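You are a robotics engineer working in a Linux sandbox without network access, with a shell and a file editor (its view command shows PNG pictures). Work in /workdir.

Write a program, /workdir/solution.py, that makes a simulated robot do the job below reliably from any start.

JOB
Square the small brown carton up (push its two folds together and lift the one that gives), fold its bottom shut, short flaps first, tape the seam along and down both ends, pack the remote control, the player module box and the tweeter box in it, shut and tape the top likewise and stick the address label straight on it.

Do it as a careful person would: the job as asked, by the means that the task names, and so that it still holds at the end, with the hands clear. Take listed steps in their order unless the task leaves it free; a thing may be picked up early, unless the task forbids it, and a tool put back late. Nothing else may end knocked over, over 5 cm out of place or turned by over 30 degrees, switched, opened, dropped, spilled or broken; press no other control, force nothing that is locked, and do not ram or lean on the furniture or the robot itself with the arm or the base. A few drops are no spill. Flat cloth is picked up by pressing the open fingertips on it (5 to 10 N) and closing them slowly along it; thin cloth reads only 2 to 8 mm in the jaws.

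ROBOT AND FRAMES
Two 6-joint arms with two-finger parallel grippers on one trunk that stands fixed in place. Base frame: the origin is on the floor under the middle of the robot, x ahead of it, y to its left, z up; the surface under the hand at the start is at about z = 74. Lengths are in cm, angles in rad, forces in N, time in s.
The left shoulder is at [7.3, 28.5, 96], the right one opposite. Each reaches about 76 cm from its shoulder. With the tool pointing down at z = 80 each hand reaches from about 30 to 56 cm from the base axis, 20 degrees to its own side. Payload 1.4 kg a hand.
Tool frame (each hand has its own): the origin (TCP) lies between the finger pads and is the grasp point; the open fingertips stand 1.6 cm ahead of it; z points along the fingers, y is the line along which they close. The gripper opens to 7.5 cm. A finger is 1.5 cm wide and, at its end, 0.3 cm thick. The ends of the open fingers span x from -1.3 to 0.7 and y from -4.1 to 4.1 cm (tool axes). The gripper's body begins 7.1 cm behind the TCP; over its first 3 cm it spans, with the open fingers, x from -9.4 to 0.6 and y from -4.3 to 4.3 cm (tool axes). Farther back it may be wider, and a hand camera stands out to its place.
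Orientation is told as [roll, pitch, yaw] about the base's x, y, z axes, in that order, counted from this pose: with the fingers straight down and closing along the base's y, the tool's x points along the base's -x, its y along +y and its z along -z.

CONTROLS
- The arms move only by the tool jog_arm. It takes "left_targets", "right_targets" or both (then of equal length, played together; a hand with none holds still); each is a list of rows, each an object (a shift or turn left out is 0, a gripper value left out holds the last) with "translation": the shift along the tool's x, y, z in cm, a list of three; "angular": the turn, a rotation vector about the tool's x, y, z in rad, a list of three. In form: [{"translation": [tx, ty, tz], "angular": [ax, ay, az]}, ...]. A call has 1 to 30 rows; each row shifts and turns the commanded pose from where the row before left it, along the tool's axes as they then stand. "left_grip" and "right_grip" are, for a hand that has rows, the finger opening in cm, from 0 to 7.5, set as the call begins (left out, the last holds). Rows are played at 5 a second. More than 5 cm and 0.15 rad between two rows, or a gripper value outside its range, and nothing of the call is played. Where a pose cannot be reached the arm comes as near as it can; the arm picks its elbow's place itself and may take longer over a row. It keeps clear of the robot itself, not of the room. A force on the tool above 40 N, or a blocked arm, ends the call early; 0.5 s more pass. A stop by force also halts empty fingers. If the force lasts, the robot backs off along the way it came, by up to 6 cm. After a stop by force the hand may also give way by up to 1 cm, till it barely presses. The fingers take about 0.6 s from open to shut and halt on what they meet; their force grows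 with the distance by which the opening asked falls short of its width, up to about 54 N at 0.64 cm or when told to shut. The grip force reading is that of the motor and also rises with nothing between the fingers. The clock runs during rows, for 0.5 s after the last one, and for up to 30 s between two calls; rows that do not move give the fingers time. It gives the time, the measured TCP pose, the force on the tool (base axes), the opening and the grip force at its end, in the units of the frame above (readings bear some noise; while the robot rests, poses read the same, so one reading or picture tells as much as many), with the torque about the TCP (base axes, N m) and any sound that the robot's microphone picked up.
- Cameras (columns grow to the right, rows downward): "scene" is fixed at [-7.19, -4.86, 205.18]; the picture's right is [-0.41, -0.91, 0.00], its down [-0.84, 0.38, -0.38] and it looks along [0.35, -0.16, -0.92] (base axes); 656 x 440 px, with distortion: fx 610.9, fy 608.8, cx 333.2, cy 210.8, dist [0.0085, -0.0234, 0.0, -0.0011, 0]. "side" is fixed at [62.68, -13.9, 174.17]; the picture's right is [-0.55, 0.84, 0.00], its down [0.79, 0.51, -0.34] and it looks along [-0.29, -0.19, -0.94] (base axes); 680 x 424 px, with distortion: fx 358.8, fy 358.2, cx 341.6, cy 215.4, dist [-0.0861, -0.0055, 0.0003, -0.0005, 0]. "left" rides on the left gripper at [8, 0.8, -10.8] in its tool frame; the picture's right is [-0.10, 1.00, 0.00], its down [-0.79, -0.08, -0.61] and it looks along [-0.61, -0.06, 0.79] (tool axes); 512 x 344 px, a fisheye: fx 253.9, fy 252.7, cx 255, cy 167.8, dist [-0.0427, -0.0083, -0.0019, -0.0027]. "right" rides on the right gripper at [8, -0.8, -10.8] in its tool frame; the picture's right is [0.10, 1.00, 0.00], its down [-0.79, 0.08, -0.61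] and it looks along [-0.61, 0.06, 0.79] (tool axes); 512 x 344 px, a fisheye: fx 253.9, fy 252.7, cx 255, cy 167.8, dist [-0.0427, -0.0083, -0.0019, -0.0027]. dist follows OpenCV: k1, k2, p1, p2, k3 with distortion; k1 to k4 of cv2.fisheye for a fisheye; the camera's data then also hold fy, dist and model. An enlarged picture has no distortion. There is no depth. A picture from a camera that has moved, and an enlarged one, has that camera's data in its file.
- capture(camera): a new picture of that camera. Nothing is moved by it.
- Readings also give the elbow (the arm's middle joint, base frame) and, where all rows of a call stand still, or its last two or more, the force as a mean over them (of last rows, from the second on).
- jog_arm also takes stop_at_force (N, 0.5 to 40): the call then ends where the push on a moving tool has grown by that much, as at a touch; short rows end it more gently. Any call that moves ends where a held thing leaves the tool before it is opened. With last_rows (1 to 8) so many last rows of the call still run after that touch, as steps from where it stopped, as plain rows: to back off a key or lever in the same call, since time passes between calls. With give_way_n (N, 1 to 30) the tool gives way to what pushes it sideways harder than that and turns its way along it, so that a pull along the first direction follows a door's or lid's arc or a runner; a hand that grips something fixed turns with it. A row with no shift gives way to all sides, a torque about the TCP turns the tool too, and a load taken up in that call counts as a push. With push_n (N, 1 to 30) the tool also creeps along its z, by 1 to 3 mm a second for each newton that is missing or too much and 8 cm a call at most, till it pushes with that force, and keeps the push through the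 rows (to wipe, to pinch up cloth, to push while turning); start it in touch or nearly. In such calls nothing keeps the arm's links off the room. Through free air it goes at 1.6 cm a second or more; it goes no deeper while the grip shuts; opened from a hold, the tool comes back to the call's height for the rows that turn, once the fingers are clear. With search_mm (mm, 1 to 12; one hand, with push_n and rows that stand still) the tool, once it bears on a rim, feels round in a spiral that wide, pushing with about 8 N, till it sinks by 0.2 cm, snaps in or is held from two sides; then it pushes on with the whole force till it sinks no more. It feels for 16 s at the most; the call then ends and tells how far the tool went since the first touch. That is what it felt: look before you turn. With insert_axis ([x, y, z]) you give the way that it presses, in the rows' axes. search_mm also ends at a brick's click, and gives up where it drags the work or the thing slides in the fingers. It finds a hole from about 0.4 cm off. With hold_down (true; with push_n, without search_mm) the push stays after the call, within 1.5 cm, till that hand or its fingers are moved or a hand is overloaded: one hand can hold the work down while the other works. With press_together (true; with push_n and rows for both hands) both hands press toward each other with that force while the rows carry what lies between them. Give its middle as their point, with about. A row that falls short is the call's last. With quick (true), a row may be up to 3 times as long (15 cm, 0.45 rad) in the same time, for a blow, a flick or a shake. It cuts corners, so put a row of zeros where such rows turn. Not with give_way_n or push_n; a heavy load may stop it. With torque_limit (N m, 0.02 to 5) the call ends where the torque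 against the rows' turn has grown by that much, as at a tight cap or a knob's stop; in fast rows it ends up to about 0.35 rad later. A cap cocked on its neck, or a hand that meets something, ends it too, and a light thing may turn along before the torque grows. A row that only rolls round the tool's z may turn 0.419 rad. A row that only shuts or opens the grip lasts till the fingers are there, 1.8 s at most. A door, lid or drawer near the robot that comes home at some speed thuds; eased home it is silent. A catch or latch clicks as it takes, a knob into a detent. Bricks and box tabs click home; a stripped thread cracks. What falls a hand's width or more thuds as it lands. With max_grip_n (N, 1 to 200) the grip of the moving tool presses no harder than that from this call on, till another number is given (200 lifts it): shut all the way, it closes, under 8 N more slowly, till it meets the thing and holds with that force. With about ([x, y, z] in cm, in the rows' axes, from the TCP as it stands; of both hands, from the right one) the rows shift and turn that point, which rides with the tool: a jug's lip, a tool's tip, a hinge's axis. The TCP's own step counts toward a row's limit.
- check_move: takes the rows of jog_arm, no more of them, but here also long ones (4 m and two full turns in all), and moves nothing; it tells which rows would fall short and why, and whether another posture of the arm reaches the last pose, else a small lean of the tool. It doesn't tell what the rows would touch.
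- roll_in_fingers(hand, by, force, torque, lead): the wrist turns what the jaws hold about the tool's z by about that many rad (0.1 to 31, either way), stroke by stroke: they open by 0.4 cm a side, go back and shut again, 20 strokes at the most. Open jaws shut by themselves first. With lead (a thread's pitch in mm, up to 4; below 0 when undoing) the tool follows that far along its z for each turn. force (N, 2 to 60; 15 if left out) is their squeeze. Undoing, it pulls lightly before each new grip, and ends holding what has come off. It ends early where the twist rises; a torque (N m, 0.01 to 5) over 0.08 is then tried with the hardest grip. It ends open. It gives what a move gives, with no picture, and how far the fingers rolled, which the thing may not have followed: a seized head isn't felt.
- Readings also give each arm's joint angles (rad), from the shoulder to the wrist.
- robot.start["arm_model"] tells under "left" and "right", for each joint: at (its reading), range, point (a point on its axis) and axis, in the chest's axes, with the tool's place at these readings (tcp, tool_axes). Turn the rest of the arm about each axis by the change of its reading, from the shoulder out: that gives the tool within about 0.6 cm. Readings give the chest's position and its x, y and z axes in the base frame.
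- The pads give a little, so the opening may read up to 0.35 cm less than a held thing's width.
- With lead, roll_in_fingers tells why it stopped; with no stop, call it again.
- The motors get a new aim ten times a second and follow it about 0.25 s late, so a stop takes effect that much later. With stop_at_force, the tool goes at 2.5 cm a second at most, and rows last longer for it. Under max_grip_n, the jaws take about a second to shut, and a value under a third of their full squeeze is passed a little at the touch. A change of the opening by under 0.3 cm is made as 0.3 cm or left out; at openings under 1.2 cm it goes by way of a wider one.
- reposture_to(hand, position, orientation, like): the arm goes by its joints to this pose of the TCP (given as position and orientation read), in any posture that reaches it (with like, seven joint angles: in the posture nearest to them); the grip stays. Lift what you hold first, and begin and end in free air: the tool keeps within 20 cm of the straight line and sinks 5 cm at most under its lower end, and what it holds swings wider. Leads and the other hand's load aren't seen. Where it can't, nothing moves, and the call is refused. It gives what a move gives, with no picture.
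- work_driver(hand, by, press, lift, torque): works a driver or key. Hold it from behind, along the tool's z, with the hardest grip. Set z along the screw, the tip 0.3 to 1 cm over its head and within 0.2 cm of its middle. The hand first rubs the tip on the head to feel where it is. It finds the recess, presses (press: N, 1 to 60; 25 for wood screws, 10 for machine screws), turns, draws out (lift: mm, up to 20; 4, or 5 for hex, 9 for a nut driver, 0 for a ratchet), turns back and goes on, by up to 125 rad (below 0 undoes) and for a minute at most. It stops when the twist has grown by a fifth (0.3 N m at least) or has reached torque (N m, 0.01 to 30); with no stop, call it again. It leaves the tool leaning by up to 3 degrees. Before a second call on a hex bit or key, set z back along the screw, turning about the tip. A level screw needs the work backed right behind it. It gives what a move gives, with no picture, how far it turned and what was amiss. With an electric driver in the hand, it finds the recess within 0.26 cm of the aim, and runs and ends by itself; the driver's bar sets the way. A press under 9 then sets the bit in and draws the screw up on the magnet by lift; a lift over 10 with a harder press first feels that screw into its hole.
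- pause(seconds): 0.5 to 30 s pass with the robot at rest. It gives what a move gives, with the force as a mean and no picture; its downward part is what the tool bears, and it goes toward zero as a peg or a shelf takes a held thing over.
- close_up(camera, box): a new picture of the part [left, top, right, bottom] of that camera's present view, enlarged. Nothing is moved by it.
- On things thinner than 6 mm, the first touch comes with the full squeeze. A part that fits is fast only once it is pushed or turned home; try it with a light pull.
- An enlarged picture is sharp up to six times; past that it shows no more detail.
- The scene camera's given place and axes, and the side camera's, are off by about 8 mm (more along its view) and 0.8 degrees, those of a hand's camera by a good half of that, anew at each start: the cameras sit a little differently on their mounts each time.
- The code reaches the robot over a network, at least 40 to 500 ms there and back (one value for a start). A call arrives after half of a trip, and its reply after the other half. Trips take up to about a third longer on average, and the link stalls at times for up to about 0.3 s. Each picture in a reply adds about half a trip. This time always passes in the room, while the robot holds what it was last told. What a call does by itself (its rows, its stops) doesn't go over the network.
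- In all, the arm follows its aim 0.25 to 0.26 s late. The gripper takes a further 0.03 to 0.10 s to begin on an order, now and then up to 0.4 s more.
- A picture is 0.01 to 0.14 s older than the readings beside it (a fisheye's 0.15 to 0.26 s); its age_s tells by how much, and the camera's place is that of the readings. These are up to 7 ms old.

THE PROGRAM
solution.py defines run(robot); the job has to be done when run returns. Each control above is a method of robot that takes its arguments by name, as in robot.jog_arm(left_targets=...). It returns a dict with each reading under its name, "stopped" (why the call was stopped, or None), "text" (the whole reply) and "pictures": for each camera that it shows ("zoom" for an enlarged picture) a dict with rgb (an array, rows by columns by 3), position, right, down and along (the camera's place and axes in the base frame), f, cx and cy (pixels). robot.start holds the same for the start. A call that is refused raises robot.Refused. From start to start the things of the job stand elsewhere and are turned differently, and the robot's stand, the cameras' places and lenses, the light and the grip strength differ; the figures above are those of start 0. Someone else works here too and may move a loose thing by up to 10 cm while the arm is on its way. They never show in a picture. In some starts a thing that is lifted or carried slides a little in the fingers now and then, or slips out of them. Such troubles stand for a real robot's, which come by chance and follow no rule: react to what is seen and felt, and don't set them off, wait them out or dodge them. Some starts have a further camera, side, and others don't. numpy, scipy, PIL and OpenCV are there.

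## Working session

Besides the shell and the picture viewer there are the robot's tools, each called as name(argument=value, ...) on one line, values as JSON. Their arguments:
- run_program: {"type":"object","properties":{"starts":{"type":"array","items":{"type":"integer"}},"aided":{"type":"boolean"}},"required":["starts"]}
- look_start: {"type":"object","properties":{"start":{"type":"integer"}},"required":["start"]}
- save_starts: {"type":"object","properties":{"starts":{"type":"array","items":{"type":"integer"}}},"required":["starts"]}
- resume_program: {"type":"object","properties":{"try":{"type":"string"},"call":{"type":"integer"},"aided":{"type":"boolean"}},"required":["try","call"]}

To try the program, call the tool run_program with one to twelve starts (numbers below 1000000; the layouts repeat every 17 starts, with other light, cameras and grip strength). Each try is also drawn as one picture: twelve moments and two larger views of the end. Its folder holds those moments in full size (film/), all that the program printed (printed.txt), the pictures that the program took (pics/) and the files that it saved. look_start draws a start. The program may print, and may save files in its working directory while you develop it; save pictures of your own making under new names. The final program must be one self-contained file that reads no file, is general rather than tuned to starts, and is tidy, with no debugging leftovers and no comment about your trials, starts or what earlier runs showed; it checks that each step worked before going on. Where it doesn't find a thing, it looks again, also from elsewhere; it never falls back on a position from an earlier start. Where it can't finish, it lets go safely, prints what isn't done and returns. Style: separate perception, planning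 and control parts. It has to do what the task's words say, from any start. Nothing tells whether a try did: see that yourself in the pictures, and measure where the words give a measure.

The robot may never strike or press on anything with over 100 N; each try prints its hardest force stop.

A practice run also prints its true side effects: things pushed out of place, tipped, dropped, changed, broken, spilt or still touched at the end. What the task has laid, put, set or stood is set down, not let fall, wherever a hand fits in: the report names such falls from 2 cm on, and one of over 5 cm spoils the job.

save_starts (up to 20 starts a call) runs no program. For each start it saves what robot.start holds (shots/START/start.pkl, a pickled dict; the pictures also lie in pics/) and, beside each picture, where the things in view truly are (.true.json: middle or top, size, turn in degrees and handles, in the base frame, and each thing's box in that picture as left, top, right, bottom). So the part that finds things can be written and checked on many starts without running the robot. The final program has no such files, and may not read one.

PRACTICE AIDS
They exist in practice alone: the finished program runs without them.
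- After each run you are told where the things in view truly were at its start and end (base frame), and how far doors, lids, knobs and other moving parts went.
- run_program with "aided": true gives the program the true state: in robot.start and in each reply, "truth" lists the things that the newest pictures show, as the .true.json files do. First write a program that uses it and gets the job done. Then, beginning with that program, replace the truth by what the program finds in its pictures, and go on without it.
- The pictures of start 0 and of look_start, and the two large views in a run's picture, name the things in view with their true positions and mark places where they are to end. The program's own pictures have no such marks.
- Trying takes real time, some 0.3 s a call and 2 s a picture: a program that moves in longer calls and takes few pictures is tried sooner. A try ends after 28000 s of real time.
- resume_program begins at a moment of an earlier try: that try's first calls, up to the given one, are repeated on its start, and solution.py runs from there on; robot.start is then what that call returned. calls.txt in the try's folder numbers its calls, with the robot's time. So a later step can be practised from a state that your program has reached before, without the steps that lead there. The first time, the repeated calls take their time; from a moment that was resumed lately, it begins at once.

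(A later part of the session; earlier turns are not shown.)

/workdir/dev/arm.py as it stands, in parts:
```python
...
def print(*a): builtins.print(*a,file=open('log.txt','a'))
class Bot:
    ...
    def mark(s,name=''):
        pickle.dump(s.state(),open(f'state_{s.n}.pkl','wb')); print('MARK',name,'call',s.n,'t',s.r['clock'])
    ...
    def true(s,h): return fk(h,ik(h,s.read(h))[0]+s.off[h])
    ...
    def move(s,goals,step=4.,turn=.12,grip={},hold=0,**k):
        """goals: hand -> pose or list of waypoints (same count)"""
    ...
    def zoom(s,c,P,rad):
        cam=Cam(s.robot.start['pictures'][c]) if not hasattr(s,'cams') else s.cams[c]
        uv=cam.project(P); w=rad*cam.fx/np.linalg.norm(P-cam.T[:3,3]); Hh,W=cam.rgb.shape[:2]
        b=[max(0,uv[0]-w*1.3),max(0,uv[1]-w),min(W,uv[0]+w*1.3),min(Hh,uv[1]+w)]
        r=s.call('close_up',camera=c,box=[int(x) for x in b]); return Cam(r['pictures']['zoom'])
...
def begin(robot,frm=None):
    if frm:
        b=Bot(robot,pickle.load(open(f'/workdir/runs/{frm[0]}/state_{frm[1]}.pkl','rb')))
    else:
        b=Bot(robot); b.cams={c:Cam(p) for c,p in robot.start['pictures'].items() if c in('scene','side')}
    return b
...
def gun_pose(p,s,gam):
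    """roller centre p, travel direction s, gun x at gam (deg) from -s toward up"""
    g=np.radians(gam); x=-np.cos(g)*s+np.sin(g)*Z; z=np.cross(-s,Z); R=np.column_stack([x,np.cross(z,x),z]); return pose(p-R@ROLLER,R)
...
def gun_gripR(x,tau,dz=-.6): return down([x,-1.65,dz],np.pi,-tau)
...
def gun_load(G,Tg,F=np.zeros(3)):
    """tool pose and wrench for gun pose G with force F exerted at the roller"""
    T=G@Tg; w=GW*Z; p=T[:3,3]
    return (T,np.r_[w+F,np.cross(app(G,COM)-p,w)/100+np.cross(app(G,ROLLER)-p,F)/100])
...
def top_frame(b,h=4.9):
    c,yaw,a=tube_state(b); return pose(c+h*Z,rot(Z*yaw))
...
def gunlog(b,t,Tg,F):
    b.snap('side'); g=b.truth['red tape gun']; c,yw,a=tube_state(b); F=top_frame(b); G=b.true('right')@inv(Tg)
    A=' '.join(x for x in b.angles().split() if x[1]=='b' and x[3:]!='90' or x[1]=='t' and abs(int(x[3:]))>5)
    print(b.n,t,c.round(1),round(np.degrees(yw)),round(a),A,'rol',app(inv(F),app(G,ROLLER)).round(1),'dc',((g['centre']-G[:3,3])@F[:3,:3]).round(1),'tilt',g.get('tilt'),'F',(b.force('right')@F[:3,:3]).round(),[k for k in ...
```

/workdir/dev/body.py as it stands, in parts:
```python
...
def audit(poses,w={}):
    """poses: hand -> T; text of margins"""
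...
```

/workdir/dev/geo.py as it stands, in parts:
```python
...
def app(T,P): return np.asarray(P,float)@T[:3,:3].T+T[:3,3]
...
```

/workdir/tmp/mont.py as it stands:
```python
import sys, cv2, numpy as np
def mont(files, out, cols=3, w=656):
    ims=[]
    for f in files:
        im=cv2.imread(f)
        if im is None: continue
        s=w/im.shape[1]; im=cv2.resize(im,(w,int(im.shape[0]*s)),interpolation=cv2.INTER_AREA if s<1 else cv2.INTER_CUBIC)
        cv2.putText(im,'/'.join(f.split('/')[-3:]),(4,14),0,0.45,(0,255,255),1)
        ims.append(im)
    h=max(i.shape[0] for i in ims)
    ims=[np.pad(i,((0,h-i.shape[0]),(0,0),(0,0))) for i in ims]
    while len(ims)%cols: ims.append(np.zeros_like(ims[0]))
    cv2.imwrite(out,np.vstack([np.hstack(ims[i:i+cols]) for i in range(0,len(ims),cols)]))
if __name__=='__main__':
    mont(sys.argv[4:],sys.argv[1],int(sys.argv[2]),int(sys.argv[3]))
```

```bash
cd /workdir; cat dev/body.py dev/dcal.py dev/dry.py dev/last.sh dev/pics.sh dev/zooms.sh; cat runs/038_start12/solution.py; cat runs/041_start12/log.txt; ls runs/041_start12
```

```text
from geo import *
FINGER=np.array([[-.3,.2,1.1,.6],[-.8,.4,-.5,1.],[-.3,.6,-2.4,1.],[-2.6,.6,-2.3,1.1],[-.5,1.2,-4.9,1.3],[-3,1.2,-4.7,1.4],[-5.6,1.2,-5.4,1.4],[-8.1,1.2,-6.3,1.3]])
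HAND=np.array([[x,y,-8,1.7] for x in(-7.7,-4.4,-1) for y in(-2.9,0,2.9)]+[[-4.4,0,-11.8,3.2],[-7.8,0,-11,1.9],[-4.4,0,-16.6,3.5],[2,0,-12.4,.9],[5,0,-12.4,.9],[8.4,0,-12,1.7]])
def spheres(h,q,w=0):
    F=chain(h,q); T=F[6]
    S=[np.c_[app(T,np.c_[FINGER[:,0],s*(FINGER[:,1]+w/2),FINGER[:,2]]),FINGER[:,3]] for s in(1,-1)]
    S.append(np.c_[app(T,HAND[:,:3]),HAND[:,3]])
    S.append([[*app(F[4],[-4.5,0,0]),3.4],[*F[3][:3,3],4.6]])
    S.append([[*app(F[2],[-6,0,z]),3.7] for z in(3,8,13,18)]); S.append([[*F[2][:3,3],4.8]]+[[*app(F[1],[0,0,z]),4] for z in(12,19)])
    return np.vstack(S)
NAMES=['tip']+['finger']*7+['tip']+['finger']*7+['plate']*9+['motor']*3+['stalk']*2+['camera','yawmotor','wrist']+['forearm']*4+['elbow','upper','upper']
def gap_spheres(A,B):
    D=np.linalg.norm(A[:,None,:3]-B[None,:,:3],axis=2)-A[:,None,3]-B[None,:,3]; i,j=np.unravel_index(D.argmin(),D.shape); return D[i,j],i,j
def gap_box(S,T,half):
    P=np.abs(app(inv(T),S[:,:3]))-half; return np.linalg.norm(np.maximum(P,0),axis=1)+np.minimum(P.max(1),0)-S[:,3]
PLATE=(pose([4,0,85]),vec(12,40,3))
def audit(poses,w={}):
    """poses: hand -> T; text of margins"""
    poses={h:T[0] if isinstance(T,tuple) else T for h,T in poses.items()}
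    Q={h:ik(h,T) for h,T in poses.items()}; S={h:spheres(h,Q[h][0],w.get(h,0)) for h in poses}; o=[]
    for h in poses:
        g=gap_box(S[h][:-3],*PLATE); z=S[h][:,2]-S[h][:,3]-74
        o.append(f"{h[0]} m{Q[h][1]:.2f} q{Q[h][0][2:].round(1)} plate{g.min():.0f} tab{z.min():.0f}")
    if len(S)==2: d,i,j=gap_spheres(S['left'],S['right']); o.append(f'gap {d:.1f} {NAMES[i]}/{NAMES[j]}')
    return ' | '.join(o)
GUN=np.array([[14.15,-5.05,z,1.3] for z in(-1.8,0,1.8)]+[[3.65+2.9*np.cos(a),.9+2.9*np.sin(a),0,3.] for a in np.arange(8)*np.pi/4]+[[x,-1.65,0,1.7] for x in(-14,-11.5,-9,-6.5,-4)]+[[11,-3.5,0,2.4]])
def gun_spheres(G): return np.c_[app(G,GUN[:,:3]),GUN[:,3]]
# development calibration against the true carton pose
from geo import *
from scipy.optimize import least_squares
from scipy.ndimage import map_coordinates as mc
def feats(rgb):
    l=np.log(cv2.GaussianBlur(rgb.astype(np.float32),(0,0),.8)+4); R,G,B=l[...,0],l[...,1],l[...,2]
    return (G-B)-.3*(R-B), R-B, l.mean(-1)
def outline(F):
    segs=[((-10.1,-4.6),(-10.1,4.6),.0,.75,(-1,0)),((24.1,-4.6),(24.1,4.6),.45,1.3,(1,0))]
    for s in(1,-1):
        segs+=[((-9,s*11.9),(3,s*11.9),0,.4,(0,s)),((5,s*11.9),(23,s*11.9),.9,1.3,(0,s)),((-9.85,s*5.5),(-9.85,s*11),0,.75,(-1,0)),((23.85,s*5.5),(23.85,s*11),.45,1.3,(1,0))]
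    P=[];Q=[];N=[]
    for a,b,z0,z1,n in segs:
        for t in np.linspace(0,1,int(np.hypot(a[0]-b[0],a[1]-b[1])*1.5)):
            p=np.array(a)*(1-t)+np.array(b)*t; P.append([*p,z0]);Q.append([*p,z1]);N.append([*n,0])
    return app(F,P),app(F,Q),np.array(N)@F[:3,:3].T
def match(c,ft,F,T,rng):
    y,sat,lum=ft; P0,P1,N=outline(F)
    facing=((T[:3,3]-P0)*N).sum(1)>0; P=np.where(facing[:,None],P0,P1)
    uv=c.project(P,T); t=c.project(P+np.cross(N,Z)*.1,T)-uv; n=np.stack([t[:,1],-t[:,0]],1); n/=np.linalg.norm(n,axis=1,keepdims=True)
    n*=np.sign((n*(c.project(P+N*.1,T)-uv)).sum(1))[:,None]
    s=np.arange(-rng-4,rng+4.1,.5); S=uv[:,None]+n[:,None]*s[None,:,None]
    g=lambda im:mc(im,[S[...,1],S[...,0]],order=1,cval=-1)
    v=g(y); ok=(g(sat)>.25)
    k=np.r_[np.ones(7),0,-np.ones(7)]/7
    d=np.array([np.correlate(a,k,'same') for a in v]); okk=np.array([np.convolve(a,np.ones(15),'same')>14.5 for a in ok])
    d[~okk]=0; i=d.argmax(1); good=d.max(1)>.025
    return P[good],S[np.arange(len(S)),i][good],n[good]
def calibrate(h,data,F):
    mount=inv(data[0]['read'])@data[0]['cam'].T
    for d in data: d['q']=ik(h,d['read'])[0]; d['ft']=feats(d['cam'].rgb)
    model=lambda x,d: fk(h,d['q']+x[:6])@pose(x[6:9],rot(x[9:12]))@mount
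    pri=np.r_[.005,.005,.005,.04,.04,.06,[.4]*3,[.008]*3]; x=np.zeros(12)
    for rng in (30,20,10,5,3):
        obs=[match(d['cam'],d['ft'],F,model(x,d),rng) for d in data]
        f=lambda x:np.r_[np.concatenate([((d['cam'].project(P,model(x,d))-E)*n).sum(1) for d,(P,E,n) in zip(data,obs)])*.3,x/pri]
        r=least_squares(f,x,loss='cauchy',f_scale=max(.7,rng/12)); x=r.x
    print(h,'cal',np.degrees(x[:6]),x[6:9],np.degrees(x[9:]),'res',np.median(np.abs(r.fun[:-12])/.3).round(2),len(r.fun))
    return x[:6],pose(x[6:9],rot(x[9:12]))@mount
def flat_frame(truth):
    ins=truth['C inside']; return pose([*ins['top'][:2],74],rot(Z*np.radians(ins['yaw'])))@pose([0,4.2,0])
import sys,pickle,json,glob,runpy,os
sys.path.insert(0,'/workdir/dev')
from geo import *
class Fake:
    class Refused(Exception): pass
    def __init__(s,n,frm=None):
        s.start=pickle.load(open(f'/workdir/shots/{n}/start.pkl','rb')); s.start['truth']=list(pickle.load(open('/workdir/tmp/M.pkl','rb'))[n%17].values())
        if frm: s.start.update(pickle.load(open(frm,'rb'))['r'])
        s.r={k:v for k,v in s.start.items() if k!='pictures'}; s.r['stopped']=None
        s.T={h:pose(s.r[h+'_position'],rpy2R(s.r[h+'_orientation'])) for h in('left','right')}
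    def rep(s):
        for h,T in s.T.items(): s.r[h+'_position']=list(T[:3,3]); s.r[h+'_orientation']=list(R2rpy(T[:3,:3])); s.r[h+'_joint angles']=uncanon(h,ik(h,T)[0])
        return dict(s.r)
    def jog_arm(s,**k):
        for h in s.T:
            for r in k.get(h+'_targets',[]):
                assert np.linalg.norm(r['translation'])<=5 and np.linalg.norm(r['angular'])<=.15,r
                s.T[h]=s.T[h]@pose(r['translation'],rot(r['angular']))
        return s.rep()
    def reposture_to(s,hand,position,orientation,like=None): s.T[hand]=pose(position,rpy2R(orientation)); return s.rep()
    def check_move(s,**k): return {'stopped':None}
    def pause(s,**k): return s.rep()
    def capture(s,camera): return {'pictures':{camera:s.start['pictures'][camera]},'stopped':None}
    def close_up(s,camera,box): return {'pictures':{'zoom':s.start['pictures'][camera]},'stopped':None}
os.makedirs('/workdir/tmp/dry',exist_ok=True); os.chdir('/workdir/tmp/dry')
import dcal; dcal.calibrate=lambda h,d,F:(np.zeros(6),np.eye(4))
import arm; arm.print=print; arm.Bot.show=lambda *a,**k:None
g=runpy.run_path('/workdir/solution.py'); f=g.get('FROM')
g['run'](Fake(int(sys.argv[1]),f and f'/workdir/runs/{f[0]}/state_{f[1]}.pkl'))
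#!/bin/bash
r=$(ls -d /workdir/runs/* | sort -V | tail -1); echo $r; cat $r/log.txt | sed 's/\.\]/]/g; s/\. / /g; s/  */ /g; s/\[ /[/g; s/ \]/]/g' | cut -c1-${1:-220}
#!/bin/bash
# montage of the last run's pictures: cols width [first] [count]
r=$(ls -d /workdir/runs/* | sort -V | tail -1); python3 /workdir/tmp/mont.py /workdir/tmp/a.png $1 $2 $(ls $r/pics/*.png | grep -v /000_ | tail -n +${3:-1} | head -${4:-12})
#!/bin/bash
r=$(ls -d /workdir/runs/* | sort -V | tail -1); python3 /workdir/tmp/mont.py /workdir/tmp/a.png ${1:-3} ${2:-500} $(ls $r/pics/*zoom.png)
import sys; sys.path.insert(0,'/workdir/dev'); sys.dont_write_bytecode=True
from arm import *
from body import audit
FROM=('037_start12',146)
def run(robot):
    b=begin(robot,FROM); F=pose([40.9,-2.6,90.8],rot(Z*np.radians(-90)))
    far=lambda p,back=0: corner(F@FLIP,1.2,p,du=8.6,r=5.2,back=back)
    b.move({'right':[far(1.12),far(.68)],'left':up(3)@b.aim['left']},grip={'right':1.6,'left':0},hold=1); b.move({'right':far(.68,6)},step=2); brief(b,'free'); F=top_frame(b)
    for t in(36,90): print(audit(shut_long(F,t)))
    b.move({'right':up(6)@far(.68,6)}); b.move(shut_long(F,36,out=1.2,dz=3),grip={'right':0}); b.move(shut_long(F,36,out=.8),step=1.5,hold=1); brief(b,'ready')
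    for t,f in((40,1.5),(50,5),(60,8.5),(72,9.5),(84,10),(92,11)):
        b.move(shut_long(F,t,f),step=.7); brief(b,t)
    b.move(seq([shut_long(F,t,f) for t,f in((85,6),(70,3),(55,0))]+[shut_long(F,50,out=1,dz=3)]),step=1); brief(b,'free'); F1=top_frame(b)
    S=lambda z,f=0: push(place(F1,[-4,0,z],ori(0,.8),HEEL),-f*Z,HEEL)
    b.move({'left':S(7),'right':[F@pose([8,0,3])@inv(F)@b.aim['right'],down([38,-30,104],0,.3)]},grip={'left':7.5}); brief(b,'over'); b.mark()
    b.move({'left':S(2.6,2)},step=1); brief(b,'straddle')
    for w,z,f in((6,2,8),(4.6,1.2,13),(3.6,.5,17),(3.,.2,19)):
        b.move({'left':S(z,f)},step=.5); b.grip('left',w); brief(b,(w,z,f))
    b.snap('left'); b.zoom('side',F[:3,3],18); b.mark()
    if min(b.truth[f'C {k} bottom flap']['now'] for k in('front','back'))<80: return
    Tg=gun_grip(-5.6,.45); G=gun_frame(b.truth['red tape gun'])
    b.move({'right':[up(12)@G@Tg,up(5)@G@Tg]},grip={'right':5.5}); b.snap('side'); G=gun_frame(b.truth['red tape gun']); b.move({'right':G@Tg},step=1.5)
    b.grip('right',0); r=b.move({'right':gun_load(up(4)@G,Tg)},step=1.5,hold=2)
    if r['stopped']: return
    G=pose([38,-48,76.9],rot(Z*np.radians(-112)))
    r=b.move({'right':[gun_load(up(4)@G,Tg),gun_load(up(1)@G,Tg)]},turn=.1)
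    if r['stopped']: return
    b.move({'right':(G@Tg,O)},step=.5); b.grip('right',5.5); b.move({'right':up(9)@G@Tg}); b.snap('side')
    G=gun_frame(b.truth['red tape gun']); Tg=gun_gripR(-3.6,0)
    b.move({'right':joint_path(b,'right',up(9)@G@Tg)}); b.move({'right':G@Tg},step=1.5); b.mark('R open')
    b.grip('right',0); r=b.move({'right':gun_load(up(18)@G,Tg)},step=2)
    if r['stopped']: return
    F=top_frame(b); W=gun_pose(app(F,[15,0,-2]),-F[:3,0],-85)
    b.move({'right':joint_path(b,'right',pose([0,-8,0])@W@Tg)},turn=.08); b.move({'right':gun_load(pose([0,-8,0])@W,Tg)},hold=2); brief(b,'upright'); b.zoom('side',app(F,[12,0,5]),22); b.mark('upright')
213 TEXT heard: rip, rip
214 up [42.5 -2.7 85.9] -101 90  rol [10.4  0.3 -1.7] dc [ 0.5 -0.3  0.2] tilt 93 F [ 4. -0. -6.] [] 
216 over [42.5 -2.7 85.9] -101 90  rol [6.3 0.4 2.6] dc [ 0.3 -0.4  0.2] tilt 94 F [ 3. -2. -8.] [] 
218 2 [42.5 -2.7 85.9] -101 90  rol [6.8 0.1 1.2] dc [ 0.3 -0.4  0.3] tilt 93 F [-0.  0. -2.] [] 
219 TEXT heard: rip
220 5 [42.5 -2.7 85.9] -101 90  rol [ 6.6 -0.   1.1] dc [ 0.3 -0.3  0.2] tilt 93 F [ 1. -1.  1.] [] 
222 8 [42.5 -2.7 85.9] -101 90  rol [6.7 0.  1.1] dc [ 0.3 -0.4  0.2] tilt 93 F [ 2. -0.  2.] [] 
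224 12 [42.5 -2.7 85.9] -101 90  rol [6.7 0.  1.1] dc [ 0.3 -0.4  0.3] tilt 93 F [0. 0. 6.] [] 
225 TEXT heard: rip
226 u4 [42.5 -2.7 85.9] -101 90  rol [4.6 0.1 1.1] dc [ 0.5 -0.4  0.2] tilt 92 F [ 4. -0.  7.] [] 
MARK  call 227 t 377.6
230 left away [42.5 -2.7 85.9] -101 90 Kt=6 rol [4.6 0.1 1.1] dc [ 0.5 -0.4  0.2] tilt 92 F [ 4. -1.  8.] [] 
231 TEXT heard: rip
232 (4, -70) [42.4 -2.7 85.9] -100 90 Kt=6 rol [3.6 0.2 1.1] dc [ 0.4 -0.3  0.2] tilt 93 F [ 4. -1.  7.] [] 
233 TEXT heard: rip
234 (2, -70) [42.4 -2.7 85.9] -100 90 Kt=6 rol [2.2 0.2 1.1] dc [ 0.4 -0.2  0.2] tilt 93 F [ 5. -2.  7.] [] 
236 (2, -55) [42.4 -2.6 85.9] -101 90 Kt=6 rol [1.7 0.3 0.9] dc [ 0.4 -0.2  0.2] tilt 92 F [1. 0. 9.] [] 
237 TEXT heard: rip
238 (0, -55) [42.4 -2.6 85.9] -101 90 Kt=6 rol [0.1 0.3 1. ] dc [ 0.4 -0.2  0.1] tilt 92 F [ 7. -1.  7.] [] 
240 (0, -40) [42.4 -2.6 85.9] -100 90  rol [-0.4  0.4  0.8] dc [ 0.4 -0.2  0.2] tilt 92 F [ 5. -1.  7.] [] 
241 TEXT heard: rip
242 (-2, -40) [42.4 -2.6 85.9] -100 90  rol [-2.2  0.4  0.8] dc [ 0.4 -0.1  0.1] tilt 92 F [ 6. -1.  7.] [] 
MARK  call 243 t 403.9
245 2.5 [42.3 -2.6 85.9] -101 90  rol [-2.1  0.4  1.9] dc [ 0.  -0.3 -0.2] tilt 92 F [-3.  0. -5.] [] 
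248 4 [42.3 -2.6 85.9] -101 90  rol [-2.   0.3  3.2] dc [-0.  -0.3 -0.2] tilt 92 F [ 1. -0. -6.] [] 
251 6 [42.3 -2.6 85.9] -101 90  rol [-1.9  0.3  5.4] dc [-0.  -0.3 -0.3] tilt 92 F [-12.   4.  -3.] [] 
254 9 [42.3 -2.6 85.9] -101 90  rol [-1.9  0.3  8.5] dc [-0.1 -0.3 -0.2] tilt 92 F [ 3. -0. -8.] [] 
calls.txt
film
film.png
hist.pkl
log.txt
pics
printed.txt
solution.py
state_227.pkl
state_243.pkl
```

View /workdir/start0/pics/000_scene.png

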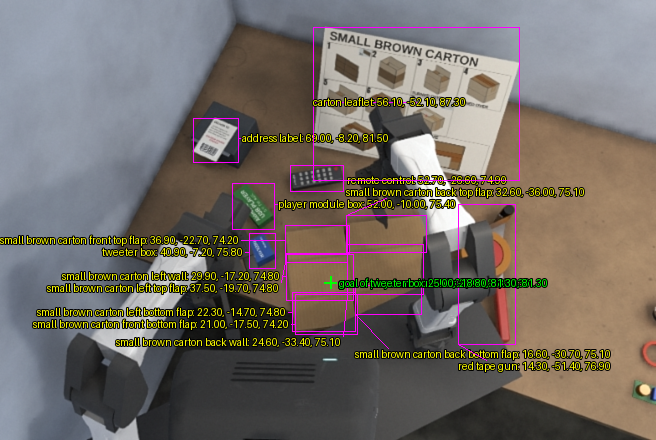

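```bash
cd /workdir; ls tmp | head -80; ls runs | tr '\n' ' '; ls runs/041_start12/pics; cat runs/041_start12/printed.txt | head -20; ls runs/002*/pics runs/003*/pics
```

```text
M.pkl
a.png
b.png
cal1.py
cal2.py
cg.py
col.py
defl.py
dry
kid.py
lay.py
lay2.py
layouts.pkl
maps.py
mont.py
obs.pkl
p1.py
p2.py
p3.py
p4.py
p5.py
p6.py
prof.py
rect.py
turn.py
002_start12 005_start12 006_start12 007_start12 008_start12 009_start12 010_start12 011_start12 012_start12 013_start12 014_start12 015_start12 016_start12 017_start12 018_start12 019_start12 020_start12 021_start12 022_start12 023_start12 024_start12 025_start12 026_start12 027_start12 028_start12 029_start12 030_start12 031_start12 032_start12 033_start12 034_start12 035_start12 036_start12 037_start12 038_start12 039_start12 040_start12 041_start12 268_side.json
268_side.png
270_side.json
270_side.png
272_side.json
272_side.png
274_side.json
274_side.png
276_side.json
276_side.png
278_side.json
278_side.png
280_side.json
280_side.png
283_side.json
283_side.png
284_zoom.json
284_zoom.png
287_side.json
287_side.png
289_side.json
289_side.png
291_side.json
291_side.png
294_side.json
294_side.png
296_side.json
296_side.png
298_side.json
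298_side.png
300_side.json
300_side.png
301_zoom.json
301_zoom.png
303_side.json
303_side.png
304_zoom.json
304_zoom.png
306_side.json
306_side.png
307_zoom.json
307_zoom.png
309_side.json
309_side.png
310_zoom.json
310_zoom.png
313_side.json
313_side.png
314_zoom.json
314_zoom.png
runs/002_start12/pics:
000_left.json
000_left.png
000_right.json
000_right.png
000_scene.json
000_scene.png
000_side.json
000_side.png
001_zoom.json
001_zoom.png
002_zoom.json
002_zoom.png
003_zoom.json
003_zoom.png
004_zoom.json
004_zoom.pngls: cannot access 'runs/003*/pics': No such file or directory
```

```bash
cd /workdir; python3 tmp/mont.py tmp/a.png 2 700 runs/002_start12/pics/00[1-4]_zoom.png; python3 tmp/mont.py tmp/b.png 3 500 runs/041_start12/pics/*zoom.png
```

```text
(no output)
```

View /workdir/tmp/a.png

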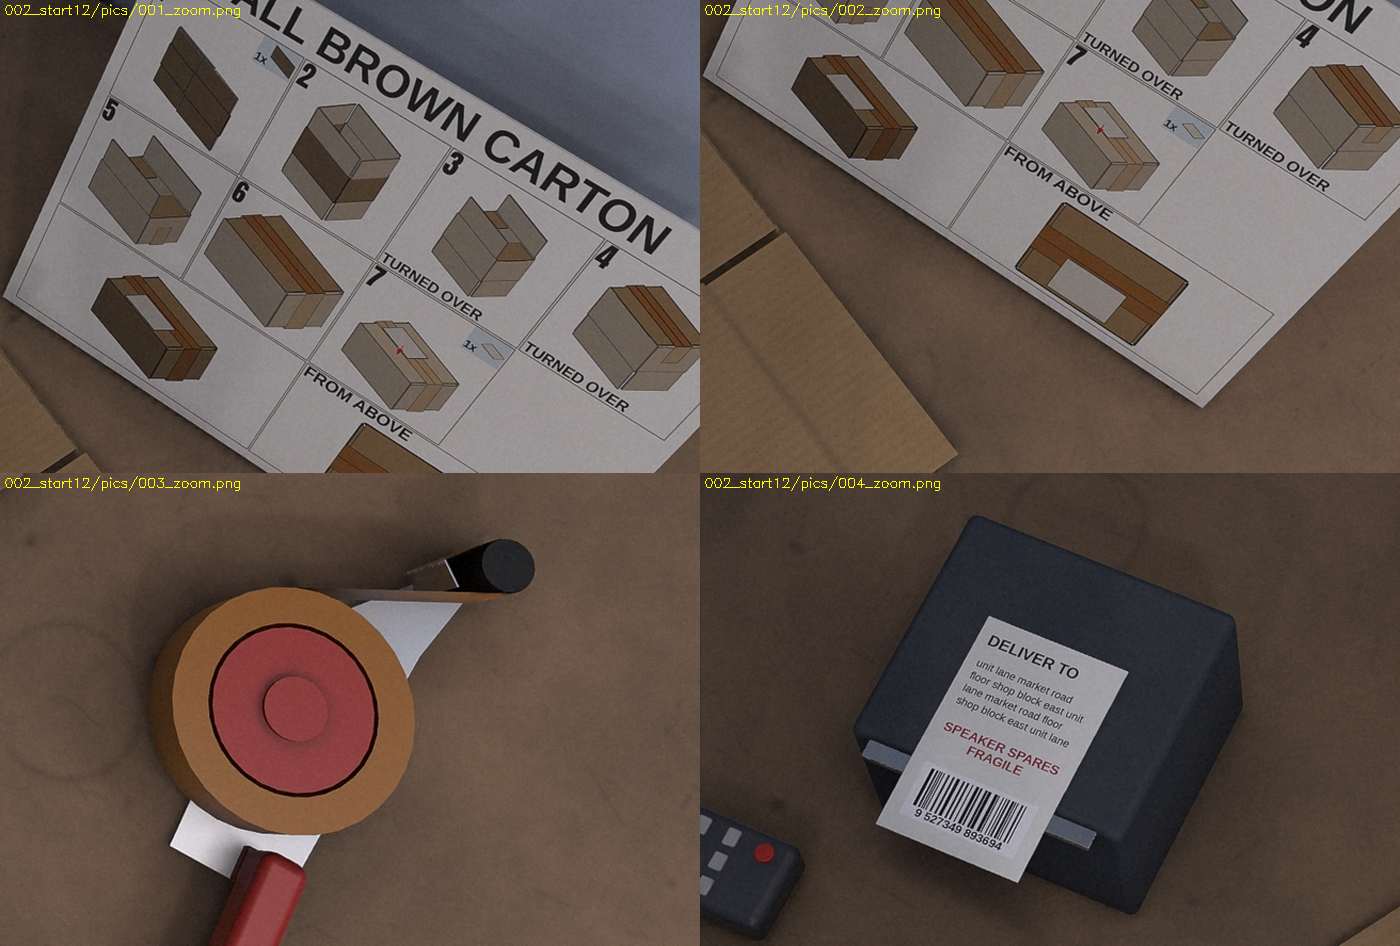

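```bash
cd /workdir; cat > solution.py <<'E'
import sys; sys.path.insert(0,'/workdir/dev'); sys.dont_write_bytecode=True
from arm import *
from body import audit
FROM=('041_start12',243)
def run(robot):
    b=begin(robot,FROM); F=top_frame(b); u,v=F[:3,0],F[:3,1]; Tg=gun_gripR(-3.6,0)
    W=lambda uu,z,g,fu=0,fz=0: gun_load(gun_pose(app(F,[uu,0,z]),-u,g),Tg,fu*u+fz*Z)
    L=lambda t:gunlog(b,t,Tg,F)
    for g in(-90,-120,-140,-155): print(g,audit({'right':W(-2,2,g)}))
    b.move({'right':W(-2,1.3,-90,0,-7)},step=.8); L(-90); b.mark()
    for g,z,f in((-110,1.3,7),(-125,1.3,7),(-135,1.3,7),(-143,1.4,7),(-150,1.8,7)):
        r=b.move({'right':W(-2,z,g,0,-f)},step=.8); L(g)
        if 'snap' in r['text']: break
    b.zoom('side',app(F,[0,0,0]),14)
    if 'snap' not in r['text']:
        r=b.move({'right':W(-5,z,g,0,-3)},step=.6); L('on')
    b.move({'right':W(-4,5,g)},step=1); L('up'); b.move({'right':W(-4,6,-90)},step=1); b.zoom('side',app(F,[0,0,0]),14); b.mark()
    b.move({'right':W(3,3,-90)},step=1); b.move({'right':W(3,1.3,-90,0,-8)},step=.5); L('second')
    for uu in(0,-3,-6,-8): b.move({'right':W(uu,1.3,-90,-1,-8)},step=.6); L(uu)
    b.move({'right':W(-8,4,-90)},step=1); b.zoom('side',app(F,[0,0,0]),14); b.mark()
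E
python3 dev/dry.py 12 2>&1 | grep -v MARK | cut -c1-150 | head -12
```

```text
-90 r m0.40 q[ 2.  -0.5  1.1  0. ] plate19 tab26
-120 r m0.55 q[ 2.5 -0.7  1.   0.5] plate16 tab23
-140 r m0.27 q[ 2.8 -1.   0.8  0.9] plate12 tab21
-155 r m0.11 q[ 2.9 -1.4  0.8  1.1] plate7 tab18
244 TEXT heard: rip
245 -90 [42.4 -2.6 85.9] -100 90  rol [ 3.7 -0.9  3.4] dc [-14.    0.5  -4.3] tilt 92 F [ 6. -1.  7.] [] 
246 TEXT heard: rip
247 -110 [42.4 -2.6 85.9] -100 90  rol [ 5.4 -1.5  1.5] dc [-19.8   1.   -1.5] tilt 92 F [ 6. -1.  7.] [] 
248 TEXT heard: rip
249 -125 [42.4 -2.6 85.9] -100 90  rol [ 5.8 -1.9 -0.2] dc [-23.4   1.3   1.7] tilt 92 F [ 6. -1.  7.] [] 
250 TEXT heard: rip
251 -135 [42.4 -2.6 85.9] -100 90  rol [ 5.7 -2.  -1.3] dc [-25.2   1.5   4.3] tilt 92 F [ 6. -1.  7.] [] 
```

resume_program(try="041_start12", call=243, aided=true)

```text
start 12: the program ran to its end; ended at 459 s after 32 calls; force stops 0; side effects: pk gun is still touched; picture: runs/042_start12/film.png
truly, at the start (base frame, cm): remote control middle [46.0, 34.4, 74.9], turned -169.0 degrees; small brown carton inside top [45.6, 2.7, 81.3], turned -110.0 degrees; player module box middle [35.8, 23.0, 75.4], turned 163.0 degrees; tweeter box middle [35.4, 35.7, 75.8], turned 145.0 degrees; address label middle [55.7, 22.3, 81.5], turned -79.0 degrees; small brown carton back bottom flap middle [37.0, -9.1, 75.1], turned to 0.0 degrees (shut 90.0, open 0.0); small brown carton right bottom flap middle [36.4, -12.1, 74.4], turned to -0.0 degrees (shut 90.0, open 0.0); small brown carton front bottom flap middle [41.7, 4.1, 74.2], turned to 0.0 degrees (shut 90.0, open 0.0); small brown carton left bottom flap middle [43.1, 6.8, 74.8], turned to 0.0 degrees (shut 90.0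, open 0.0); small brown carton back wall middle [44.9, -11.9, 75.1], turned to 178.0 degrees (shut 90.0, open 0.0); small brown carton left wall middle [50.6, 4.1, 74.8], turned to 2.0 degrees (shut 90.0, open 0.0); label feeder middle [58.9, 22.9, 77.7], turned -79.0 degrees; small brown carton back top flap middle [52.8, -14.7, 75.1], turned to 0.0 degrees (shut 90.0, open 0.0); small brown carton front top flap middle [57.5, -1.5, 74.2], turned to 0.0 degrees (shut 90.0, open 0.0); small brown carton left top flap middle [58.2, 1.4, 74.8], turned to 0.0 degrees (shut 90.0, open 0.0); red tape gun middle [39.8, -39.8, 76.9], turned 7.0 degrees
truly, at the end (base frame, cm): small brown carton middle [37.3, 2.7, 85.9], turned -103.0 degrees; remote control middle [46.0, 34.4, 74.9], turned -169.0 degrees; small brown carton inside top [44.3, 1.1, 90.1], turned -103.0 degrees; player module box middle [35.8, 23.0, 75.4], turned 163.0 degrees; tweeter box middle [35.4, 35.7, 75.8], turned 145.0 degrees; address label middle [55.7, 22.3, 81.5], turned -79.0 degrees; red tape gun middle [42.6, 0.1, 108.3], turned -63.0 degrees; small brown carton front bottom flap middle [40.8, 1.9, 90.7], turned to 90.3 degrees (shut 90.0, open 0.0); small brown carton back bottom flap middle [47.8, 0.2, 90.7], turned to 90.2 degrees (shut 90.0, open 0.0); small brown carton left bottom flap middle [45.8, 7.5, 90.3], turned to 90.0 degrees (shut 90.0, open 0.0); small brown carton right bottom flap middle [42.8, -5.4, 90.3], turned to 90.0 degrees (shut 90.0, open 0.0); small brown carton back wall middle [51.3, -0.6, 85.9], turned to 90.2 degrees (shut 90.0, open 0.0); small brown carton left wall middle [46.6, 11.0, 85.9], turned to 89.8 degrees (shut 90.0, open 0.0); small brown carton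 right wall middle [42.0, -8.9, 85.9], turned to 89.8 degrees (shut 90.0, open 0.0); small brown carton front top flap middle [37.3, 2.7, 77.5], turned to 0.2 degrees (shut 90.0, open 0.0); small brown carton back top flap middle [51.0, -0.5, 77.5], turned to 3.9 degrees (shut 90.0, open 0.0)
truly, parts that move: small brown carton back bottom flap turns from 90 (shut) to 0 (open) degrees: 0 at the start, 0 to 90.3 on the way, 90.2 at the end; small brown carton right bottom flap turns from 90 (shut) to 0 (open) degrees: -0 at the start, -0 to 90 on the way, 90 at the end; small brown carton front bottom flap turns from 90 (shut) to 0 (open) degrees: 0 at the start, 0 to 90.4 on the way, 90.3 at the end; small brown carton left bottom flap turns from 90 (shut) to 0 (open) degrees: 0 at the start, 0 to 90 on the way, 90 at the end; small brown carton back wall turns from 90 (shut) to 0 (open) degrees: 178 at the start, 90.1 to 178 on the way, 90.2 at the end; small brown carton left wall turns from 90 (shut) to 0 (open) degrees: 2 at the start, 2 to 89.9 on the way, 89.8 at the end; small brown carton back top flap turns from 90 (shut) to 0 (open) degrees: 0 at the start, 0 to 11.5 on the way, 3.9 at the end; small brown carton front top flap turns from 90 (shut) to 0 (open) degrees: 0 at the start, -5.5 to 0.6 on the way, 0.2 at the end
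```

```bash
cd /workdir; dev/last.sh 150; dev/zooms.sh 3 480
```

```text
/workdir/runs/042_start12
-90 r m0.40 q[2 -0.5 1.1 0] plate19 tab26
-120 r m0.55 q[2.5 -0.7 1 0.5] plate16 tab23
-140 r m0.27 q[2.8 -1 0.8 0.9] plate12 tab21
-155 r m0.11 q[2.9 -1.4 0.8 1.1] plate7 tab18
245 -90 [42.2 -2.6 85.9] -100 90 rol [-1.8 0.2 1.3] dc [0.3 -0.4 0.2] tilt 93 F [-3 0 4] [] 
MARK call 245 t 410.6
247 -110 [42.2 -2.6 85.9] -100 90 rol [-1.7 0.4 1.2] dc [0.4 -0.4 0.2] tilt 93 F [-2 1 4] [] 
249 -125 [42.4 -2.7 85.9] -100 90 Kt=6 rol [-1.2 0.6 1.2] dc [0.3 -0.5 0.3] tilt 92 F [-0 -1 7] [] 
251 -135 [42.4 -2.7 85.9] -100 90 Kt=6 rol [-1.3 0.6 1.5] dc [0.3 -0.5 0.3] tilt 93 F [-1 1 5] [] 
253 -143 [42.7 -2.8 85.8] -99 90 Kt=10 Ft=-6 rol [-1.2 1.1 3.2] dc [0.5 -0.5 0.5] tilt 94 F [1 -2 10] [] 
255 -150 [43 -2.5 85.8] -98 91 Kt=12 rol [-0.8 1.3 4.5] dc [0.6 -0.5 0.7] tilt 95 F [2 -2 10] [] 
258 on [43.2 -0.8 85.9] -98 90 rol [-2.4 1.3 5.4] dc [0.5 -0.4 0.3] tilt 94 F [4 -0 2] [] 
260 up [43.1 -0.8 85.9] -98 90 rol [-2.1 -0.4 4.8] dc [0.2 -0.5 0.1] tilt 90 F [-0 -0 -7] [] 
MARK call 262 t 436.7
264 TEXT heard: snap, rip
265 second [44.3 1 85.9] -103 90 rol [7.7 -0.8 1.1] dc [0.2 -0.6 0.2] tilt 91 F [-3 0 7] [] 
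266 TEXT heard: rip
267 0 [44.3 1 85.9] -103 90 rol [4 -1 1.2] dc [0.4 -0.5 0.2] tilt 91 F [5 -1 2] [] 
268 TEXT heard: rip
269 -3 [44.3 1 85.9] -103 90 rol [1 -1.2 1.2] dc [0.4 -0.3 0.1] tilt 91 F [3 -0 4] [] 
270 TEXT heard: rip
271 -6 [44.3 1 85.9] -103 90 rol [-2 -1.4 1.3] dc [0.3 -0.3 0.1] tilt 91 F [8 -2 2] [] 
272 TEXT heard: rip
273 -8 [44.3 1 85.9] -103 90 rol [-4.2 -1.5 1.3] dc [0.4 -0.3 -0] tilt 91 F [3 -1 4] [] 
MARK call 275 t 457.9
```

```bash
cd /workdir
dev/zooms.sh 3 480
```

```text
(no output)
```

View /workdir/tmp/a.png

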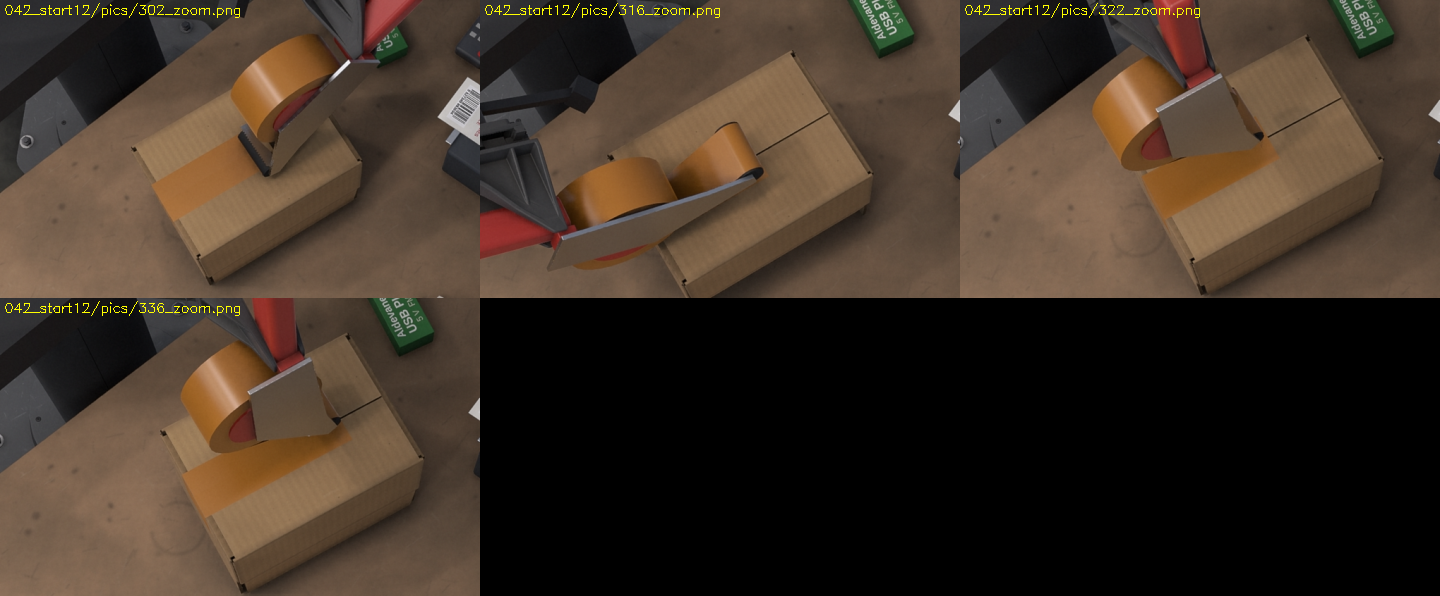

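```bash
cd /workdir; for r in 039 040; do echo == $r; sed 's/\.\]/]/g; s/\. / /g; s/  */ /g; s/\[ /[/g; s/ \]/]/g' runs/${r}_start12/log.txt | cut -c1-130; tail -n +6 runs/${r}_start12/solution.py | cut -c1-170; done
```

```text
== 039
{'name': 'red tape gun', 'centre': [38.7, -29.5, 103.7], 'size': [30.7, 12.5, 5.8], 'yaw': -76.0, 'tilt': 93, 'foot_top_z': [87.6,
207 near [42.5 -2.7 85.9] -101 90 rol [14.9 0.1 -4.7] dc [0.4 -0.5 0.3] tilt 93 F [2 0 -4] [] 
210 touch [42.5 -2.7 85.9] -101 90 rol [10.6 0.2 -4.3] dc [0.5 -0.4 0.3] tilt 93 F [4 -2 -4] [] 
211 TEXT heard: rip
212 press [42.5 -2.7 85.9] -101 90 rol [10.4 0.3 -4.1] dc [0.5 -0.3 0.3] tilt 93 F [5 -1 -6] [] 
MARK call 212 t 355.9
213 TEXT heard: rip
214 -3 [42.5 -2.7 85.9] -101 90 rol [10.4 0.3 -2.8] dc [0.5 -0.3 0.2] tilt 93 F [4 0 -6] [] 
215 TEXT heard: rip
216 -1.5 [42.5 -2.7 85.9] -101 90 rol [10.4 0.3 -1.4] dc [0.5 -0.4 0.2] tilt 93 F [4 -0 -6] [] 
217 TEXT heard: rip
218 0 [42.5 -2.7 85.9] -101 90 rol [8.2 0.8 1.5] dc [-1.3 -0.6 0.4] tilt 96 F [1 0 -6] [] 
220 0.5 [42.5 -2.7 85.9] -101 90 rol [6.3 -0.4 1.3] dc [0.3 -0.4 0.2] tilt 94 F [6 -2 -7] [] 
222 1.0 [42.5 -2.7 85.9] -101 90 rol [7.7 -0.2 1.2] dc [0.1 -0.5 0.3] tilt 93 F [1 -0 -2] [] 
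223 TEXT heard: snap
224 1.57 [42.5 -2.7 85.9] -101 90 rol [12.8 -1.6 -2] dc [0.2 -0.4 0.3] tilt 88 F [-0 -1 -4] [] 
227 8 [42.5 -2.7 85.9] -101 90 rol [10.9 -1.7 -2.4] dc [0.2 -0.3 0.2] tilt 88 F [2 -0 -5] [] 
229 5 [42.5 -2.7 85.9] -101 90 rol [10.6 -1.9 -2.8] dc [0.4 -0.3 0.2] tilt 88 F [5 -1 -4] [] 
231 3 [42.5 -2.7 85.9] -101 90 rol [10.6 -2 -3.1] dc [0.4 -0.3 0.2] tilt 88 F [11 -1 -8] [] 
MARK call 234 t 380.2
    b=begin(robot,FROM); F=top_frame(b); u,v=F[:3,0],F[:3,1]; Tg=gun_gripR(-3.6,0)
    W=lambda uu,z,g,fu=0,fz=0: gun_load(gun_pose(app(F,[uu,0,z]),-u,g),Tg,fu*u+fz*Z)
    print(b.truth['red tape gun']); L=lambda t:gunlog(b,t,Tg,F)
    b.move({'right':W(15,-4.5,-85)},hold=2); L('near'); b.snap('right')
    b.move({'right':W(11.6,-4.5,-85,-2)},step=.6); L('touch')
    b.move({'right':W(11.6,-4.5,-85,-6)},step=.6); L('press'); b.mark()
    for z in(-3,-1.5,0): b.move({'right':W(11.6,z,-85,-6)},step=.5); L(z)
    for a in(.5,1.,1.57): b.move({'right':W(10.4+1.2*np.cos(a),.2+1.2*np.sin(a),-85,-6*np.cos(a),-6*np.sin(a))},step=.3); L(a)
    b.zoom('side',app(F,[10,0,0]),12)
    for uu in(8,5,3): b.move({'right':W(uu,1.4,-85,0,-6)},step=.5); L(uu)
    b.zoom('side',app(F,[10,0,0]),12); b.snap('right'); b.snap('left'); b.mark()
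== 040
214 up [42.5 -2.7 85.9] -101 90 rol [10.6 0.2 -1.6] dc [0.4 -0.4 0.3] tilt 93 F [1 -1 -7] [] 
216 edge [42.5 -2.7 85.9] -101 90 rol [9.9 -0.3 0.6] dc [0.3 -0.4 0.2] tilt 92 F [7 -2 -5] [] 
217 TEXT heard: rip
218 6 [42.5 -2.7 85.9] -101 90 rol [10.6 -1.8 -2.6] dc [0.4 -0.3 0.3] tilt 88 F [9 -2 -7] [] 
220 4 [42.5 -2.7 85.9] -101 90 rol [10.5 -1.8 -2.9] dc [0.5 -0.3 0.2] tilt 88 F [8 -1 -6] [] 
MARK call 221 t 368.8
223 left off [43 1 85.9] -103 90 rol [10.8 -1 -2.7] dc [0.3 -0.2 0.1] tilt 89 F [4 -0 -6] [] 
225 left away [43.2 1 85.9] -103 90 rol [10.8 -1.1 -2.7] dc [0.4 -0.2 0.1] tilt 89 F [5 -2 -6] [] 
227 1 [44.4 5.8 85.9] -100 90 rol [10.9 -1.3 -1.7] dc [0.2 -0.2 0.2] tilt 90 F [8 -4 -6] [] 
229 -3 [44.7 9.6 86.4] -102 90 rol [10.7 -0 -1.7] dc [0.2 -0.2 -0] tilt 91 F [12 -3 -6] [] 
231 -7 [44.6 10 86.8] -103 90 rol [10.5 0.1 -0.7] dc [0.3 -0.2 -0.3] tilt 91 F [13 -2 -5] [] 
232 TEXT heard: rip
233 -9.5 [43.4 12.6 86.8] -112 90 rol [10.5 2.9 0.2] dc [0.2 -0.2 -0.3] tilt 91 F [18 -2 -2] [] 
MARK call 234 t 393.4
234 UNREACHABLE, turned 0.24 right [47.15 18.55 105.76] [1.14 1.32 0.24 0.01 1.32 -0.79]
236 edge [43.2 13.4 87.1] -115 90 rol [9.9 3.1 0.2] dc [0.2 -0.1 -0.4] tilt 91 F [9 -0 3] [] 
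236 UNREACHABLE, turned 0.24 right [47.15 18.55 105.76] [1.14 1.32 0.24 0.01 1.32 -0.79]
238 -1.5 [43 13.2 86.8] -115 90 rol [9.9 3.1 -0.3] dc [0.3 -0.1 -0.4] tilt 90 F [3 -1 1] [] 
238 UNREACHABLE, turned 0.15 right [47.15 18.55 104.26] [1.14 1.35 0.24 -0.02 1.32 -0.79]
240 -3 [42.9 12.8 86] -115 90 rol [10.2 3.1 -0.7] dc [0.3 -0 -0.6] tilt 90 F [-9 2 0] [] 
240 UNREACHABLE, turned 0.07 right [47.15 18.55 102.76] [1.14 1.38 0.24 -0.05 1.32 -0.79]
242 -4.5 [43 12.8 86] -115 90 rol [10.4 3.1 -1] dc [0.3 -0 -0.3] tilt 89 F [8 -0 -0] [] 
242 UNREACHABLE, turned 0.01 right [47.15 18.55 101.26] [1.14 1.38 0.3 -0.11 1.32 -0.79]
244 -6 [43 12.7 86] -115 90 rol [10.4 3.1 -1] dc [0.3 -0.1 -0.3] tilt 90 F [-5 0 3] [] 
MARK call 246 t 406.1
248 -55 [43 12.6 86] -114 91 Kt=6 rol [10.3 3.1 -1.3] dc [0.4 -0.1 -0.1] tilt 90 F [1 -1 6] [] 
250 -65 [43 12.5 86] -114 90 Kt=8 rol [10.2 3.5 -1.7] dc [0.7 0 -0.3] tilt 90 F [13 -2 3] [] 
251 TEXT heard: snap
252 -75 [43 12.6 86] -114 90 Kt=7 rol [11.2 4.4 -4.6] dc [0.8 -0.1 -0.1] tilt 90 F [-3 -0 2] [] 
252 UNREACHABLE, turned 0.26 right [47.37 19.72 104.87] [1.14 1.33 0.24 0 1.33 -0.52]
    b=begin(robot,FROM); F=top_frame(b); u,v=F[:3,0],F[:3,1]; Tg=gun_gripR(-3.6,0)
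    W=lambda uu,z,g,fu=0,fz=0: gun_load(gun_pose(app(F,[uu,0,z]),-u,g),Tg,fu*u+fz*Z)
    L=lambda t:gunlog(b,t,Tg,F)
    b.move({'right':[W(11.2,-4,-85,-3),W(11.2,-1.5,-85,-2)]},step=.5); L('up')
    b.move({'right':[W(11.2,0,-85,-1.5),W(10.8,1,-85,-1,-1),W(9.5,1.4,-85,-1,-3)]},step=.4); L('edge')
    b.move({'right':[W(8,1.4,-85,-1,-6),W(6,1.4,-85,-1,-6)]},step=.5); L(6)
    b.move({'right':W(4,1.4,-85,-1,-6)},step=.5); L(4); b.zoom('side',app(F,[6,0,0]),14); b.mark()
    T=b.aim['left']; b.move({'left':[(up(1)@T,O),up(4)@T]},step=1); L('left off')
    b.move({'left':down([24,32,100],0,0)}); L('left away')
    for uu,g in((1,-80),(-3,-68),(-7,-56),(-9.5,-50)): b.move({'right':W(uu,1.4,g,-1,-6)},step=.6); L(uu)
    b.zoom('side',app(F,[0,0,0]),16); b.mark()
    b.move({'right':[W(-10.8,1.1,-47,0,-3),W(-11.6,0,-45,1,-1)]},step=.4); L('edge')
    for z in(-1.5,-3,-4.5,-6): b.move({'right':W(-11.6,z,-45,1,-1)},step=.5); L(z)
    b.zoom('scene',app(F,[-5,0,0]),16); b.zoom('side',app(F,[-5,0,0]),16); b.mark()
    for g in(-55,-65,-75): b.move({'right':W(-12,-6,g,1,-1)},step=.5); L(g)
    b.move({'right':W(-17,-3,-60)},step=1); L('off')
    b.zoom('scene',app(F,[-5,0,0]),16); b.zoom('side',app(F,[-5,0,0]),16)
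```

```bash
cd /workdir; ls shots/0 shots/0/pics 2>/dev/null; python3 - <<'E'
import json,glob
f=sorted(glob.glob('shots/12/**/*scene*.true.json',recursive=True))[0]
d=json.load(open(f))
d=d if isinstance(d,list) else d.get('things',d)
for t in d:
    if 'flap' in t['name'] or 'wall' in t['name']: continue
    print({k:v for k,v in t.items() if k not in('box',)})
E
```

```text
shots/0:
pics
start.pkl

shots/0/pics:
000_left.json
000_left.png
000_left.true.json
000_right.json
000_right.png
000_right.true.json
000_scene.json
000_scene.png
000_scene.true.json
000_side.json
000_side.png
000_side.true.json
{'name': 'remote control', 'centre': [46.0, 34.4, 74.9], 'size': [4.2, 12.5, 1.9], 'yaw': -169.0, 'tilt': 0, 'foot_top_z': [74.0, 75.9]}
{'name': 'small brown carton inside', 'top': [45.6, 2.7, 81.3], 'size': [18.8, 12.8], 'yaw': -110.0}
{'name': 'player module box', 'centre': [35.8, 23.0, 75.4], 'size': [10.5, 4.2, 2.8], 'yaw': 163.0, 'tilt': 0, 'foot_top_z': [74.0, 76.8]}
{'name': 'tweeter box', 'centre': [35.4, 35.7, 75.8], 'size': [5.6, 5.2, 3.6], 'yaw': 145.0, 'tilt': 0, 'foot_top_z': [74.0, 77.6]}
{'name': 'address label', 'centre': [55.7, 22.3, 81.5], 'size': [6.2, 10.0, 0.0], 'yaw': -79.0, 'tilt': 0, 'foot_top_z': [81.4, 81.6]}
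{'name': 'label feeder', 'centre': [58.9, 22.9, 77.7], 'size': [12.0, 11.8, 7.5], 'yaw': -79.0, 'tilt': 0, 'foot_top_z': [74.0, 81.5]}
{'name': 'red tape gun', 'centre': [39.8, -39.8, 76.9], 'size': [30.7, 12.5, 5.8], 'yaw': 7.0, 'tilt': 0, 'foot_top_z': [74.0, 79.8], 'handles': [[30.7, -42.6, 76.9]]}
```

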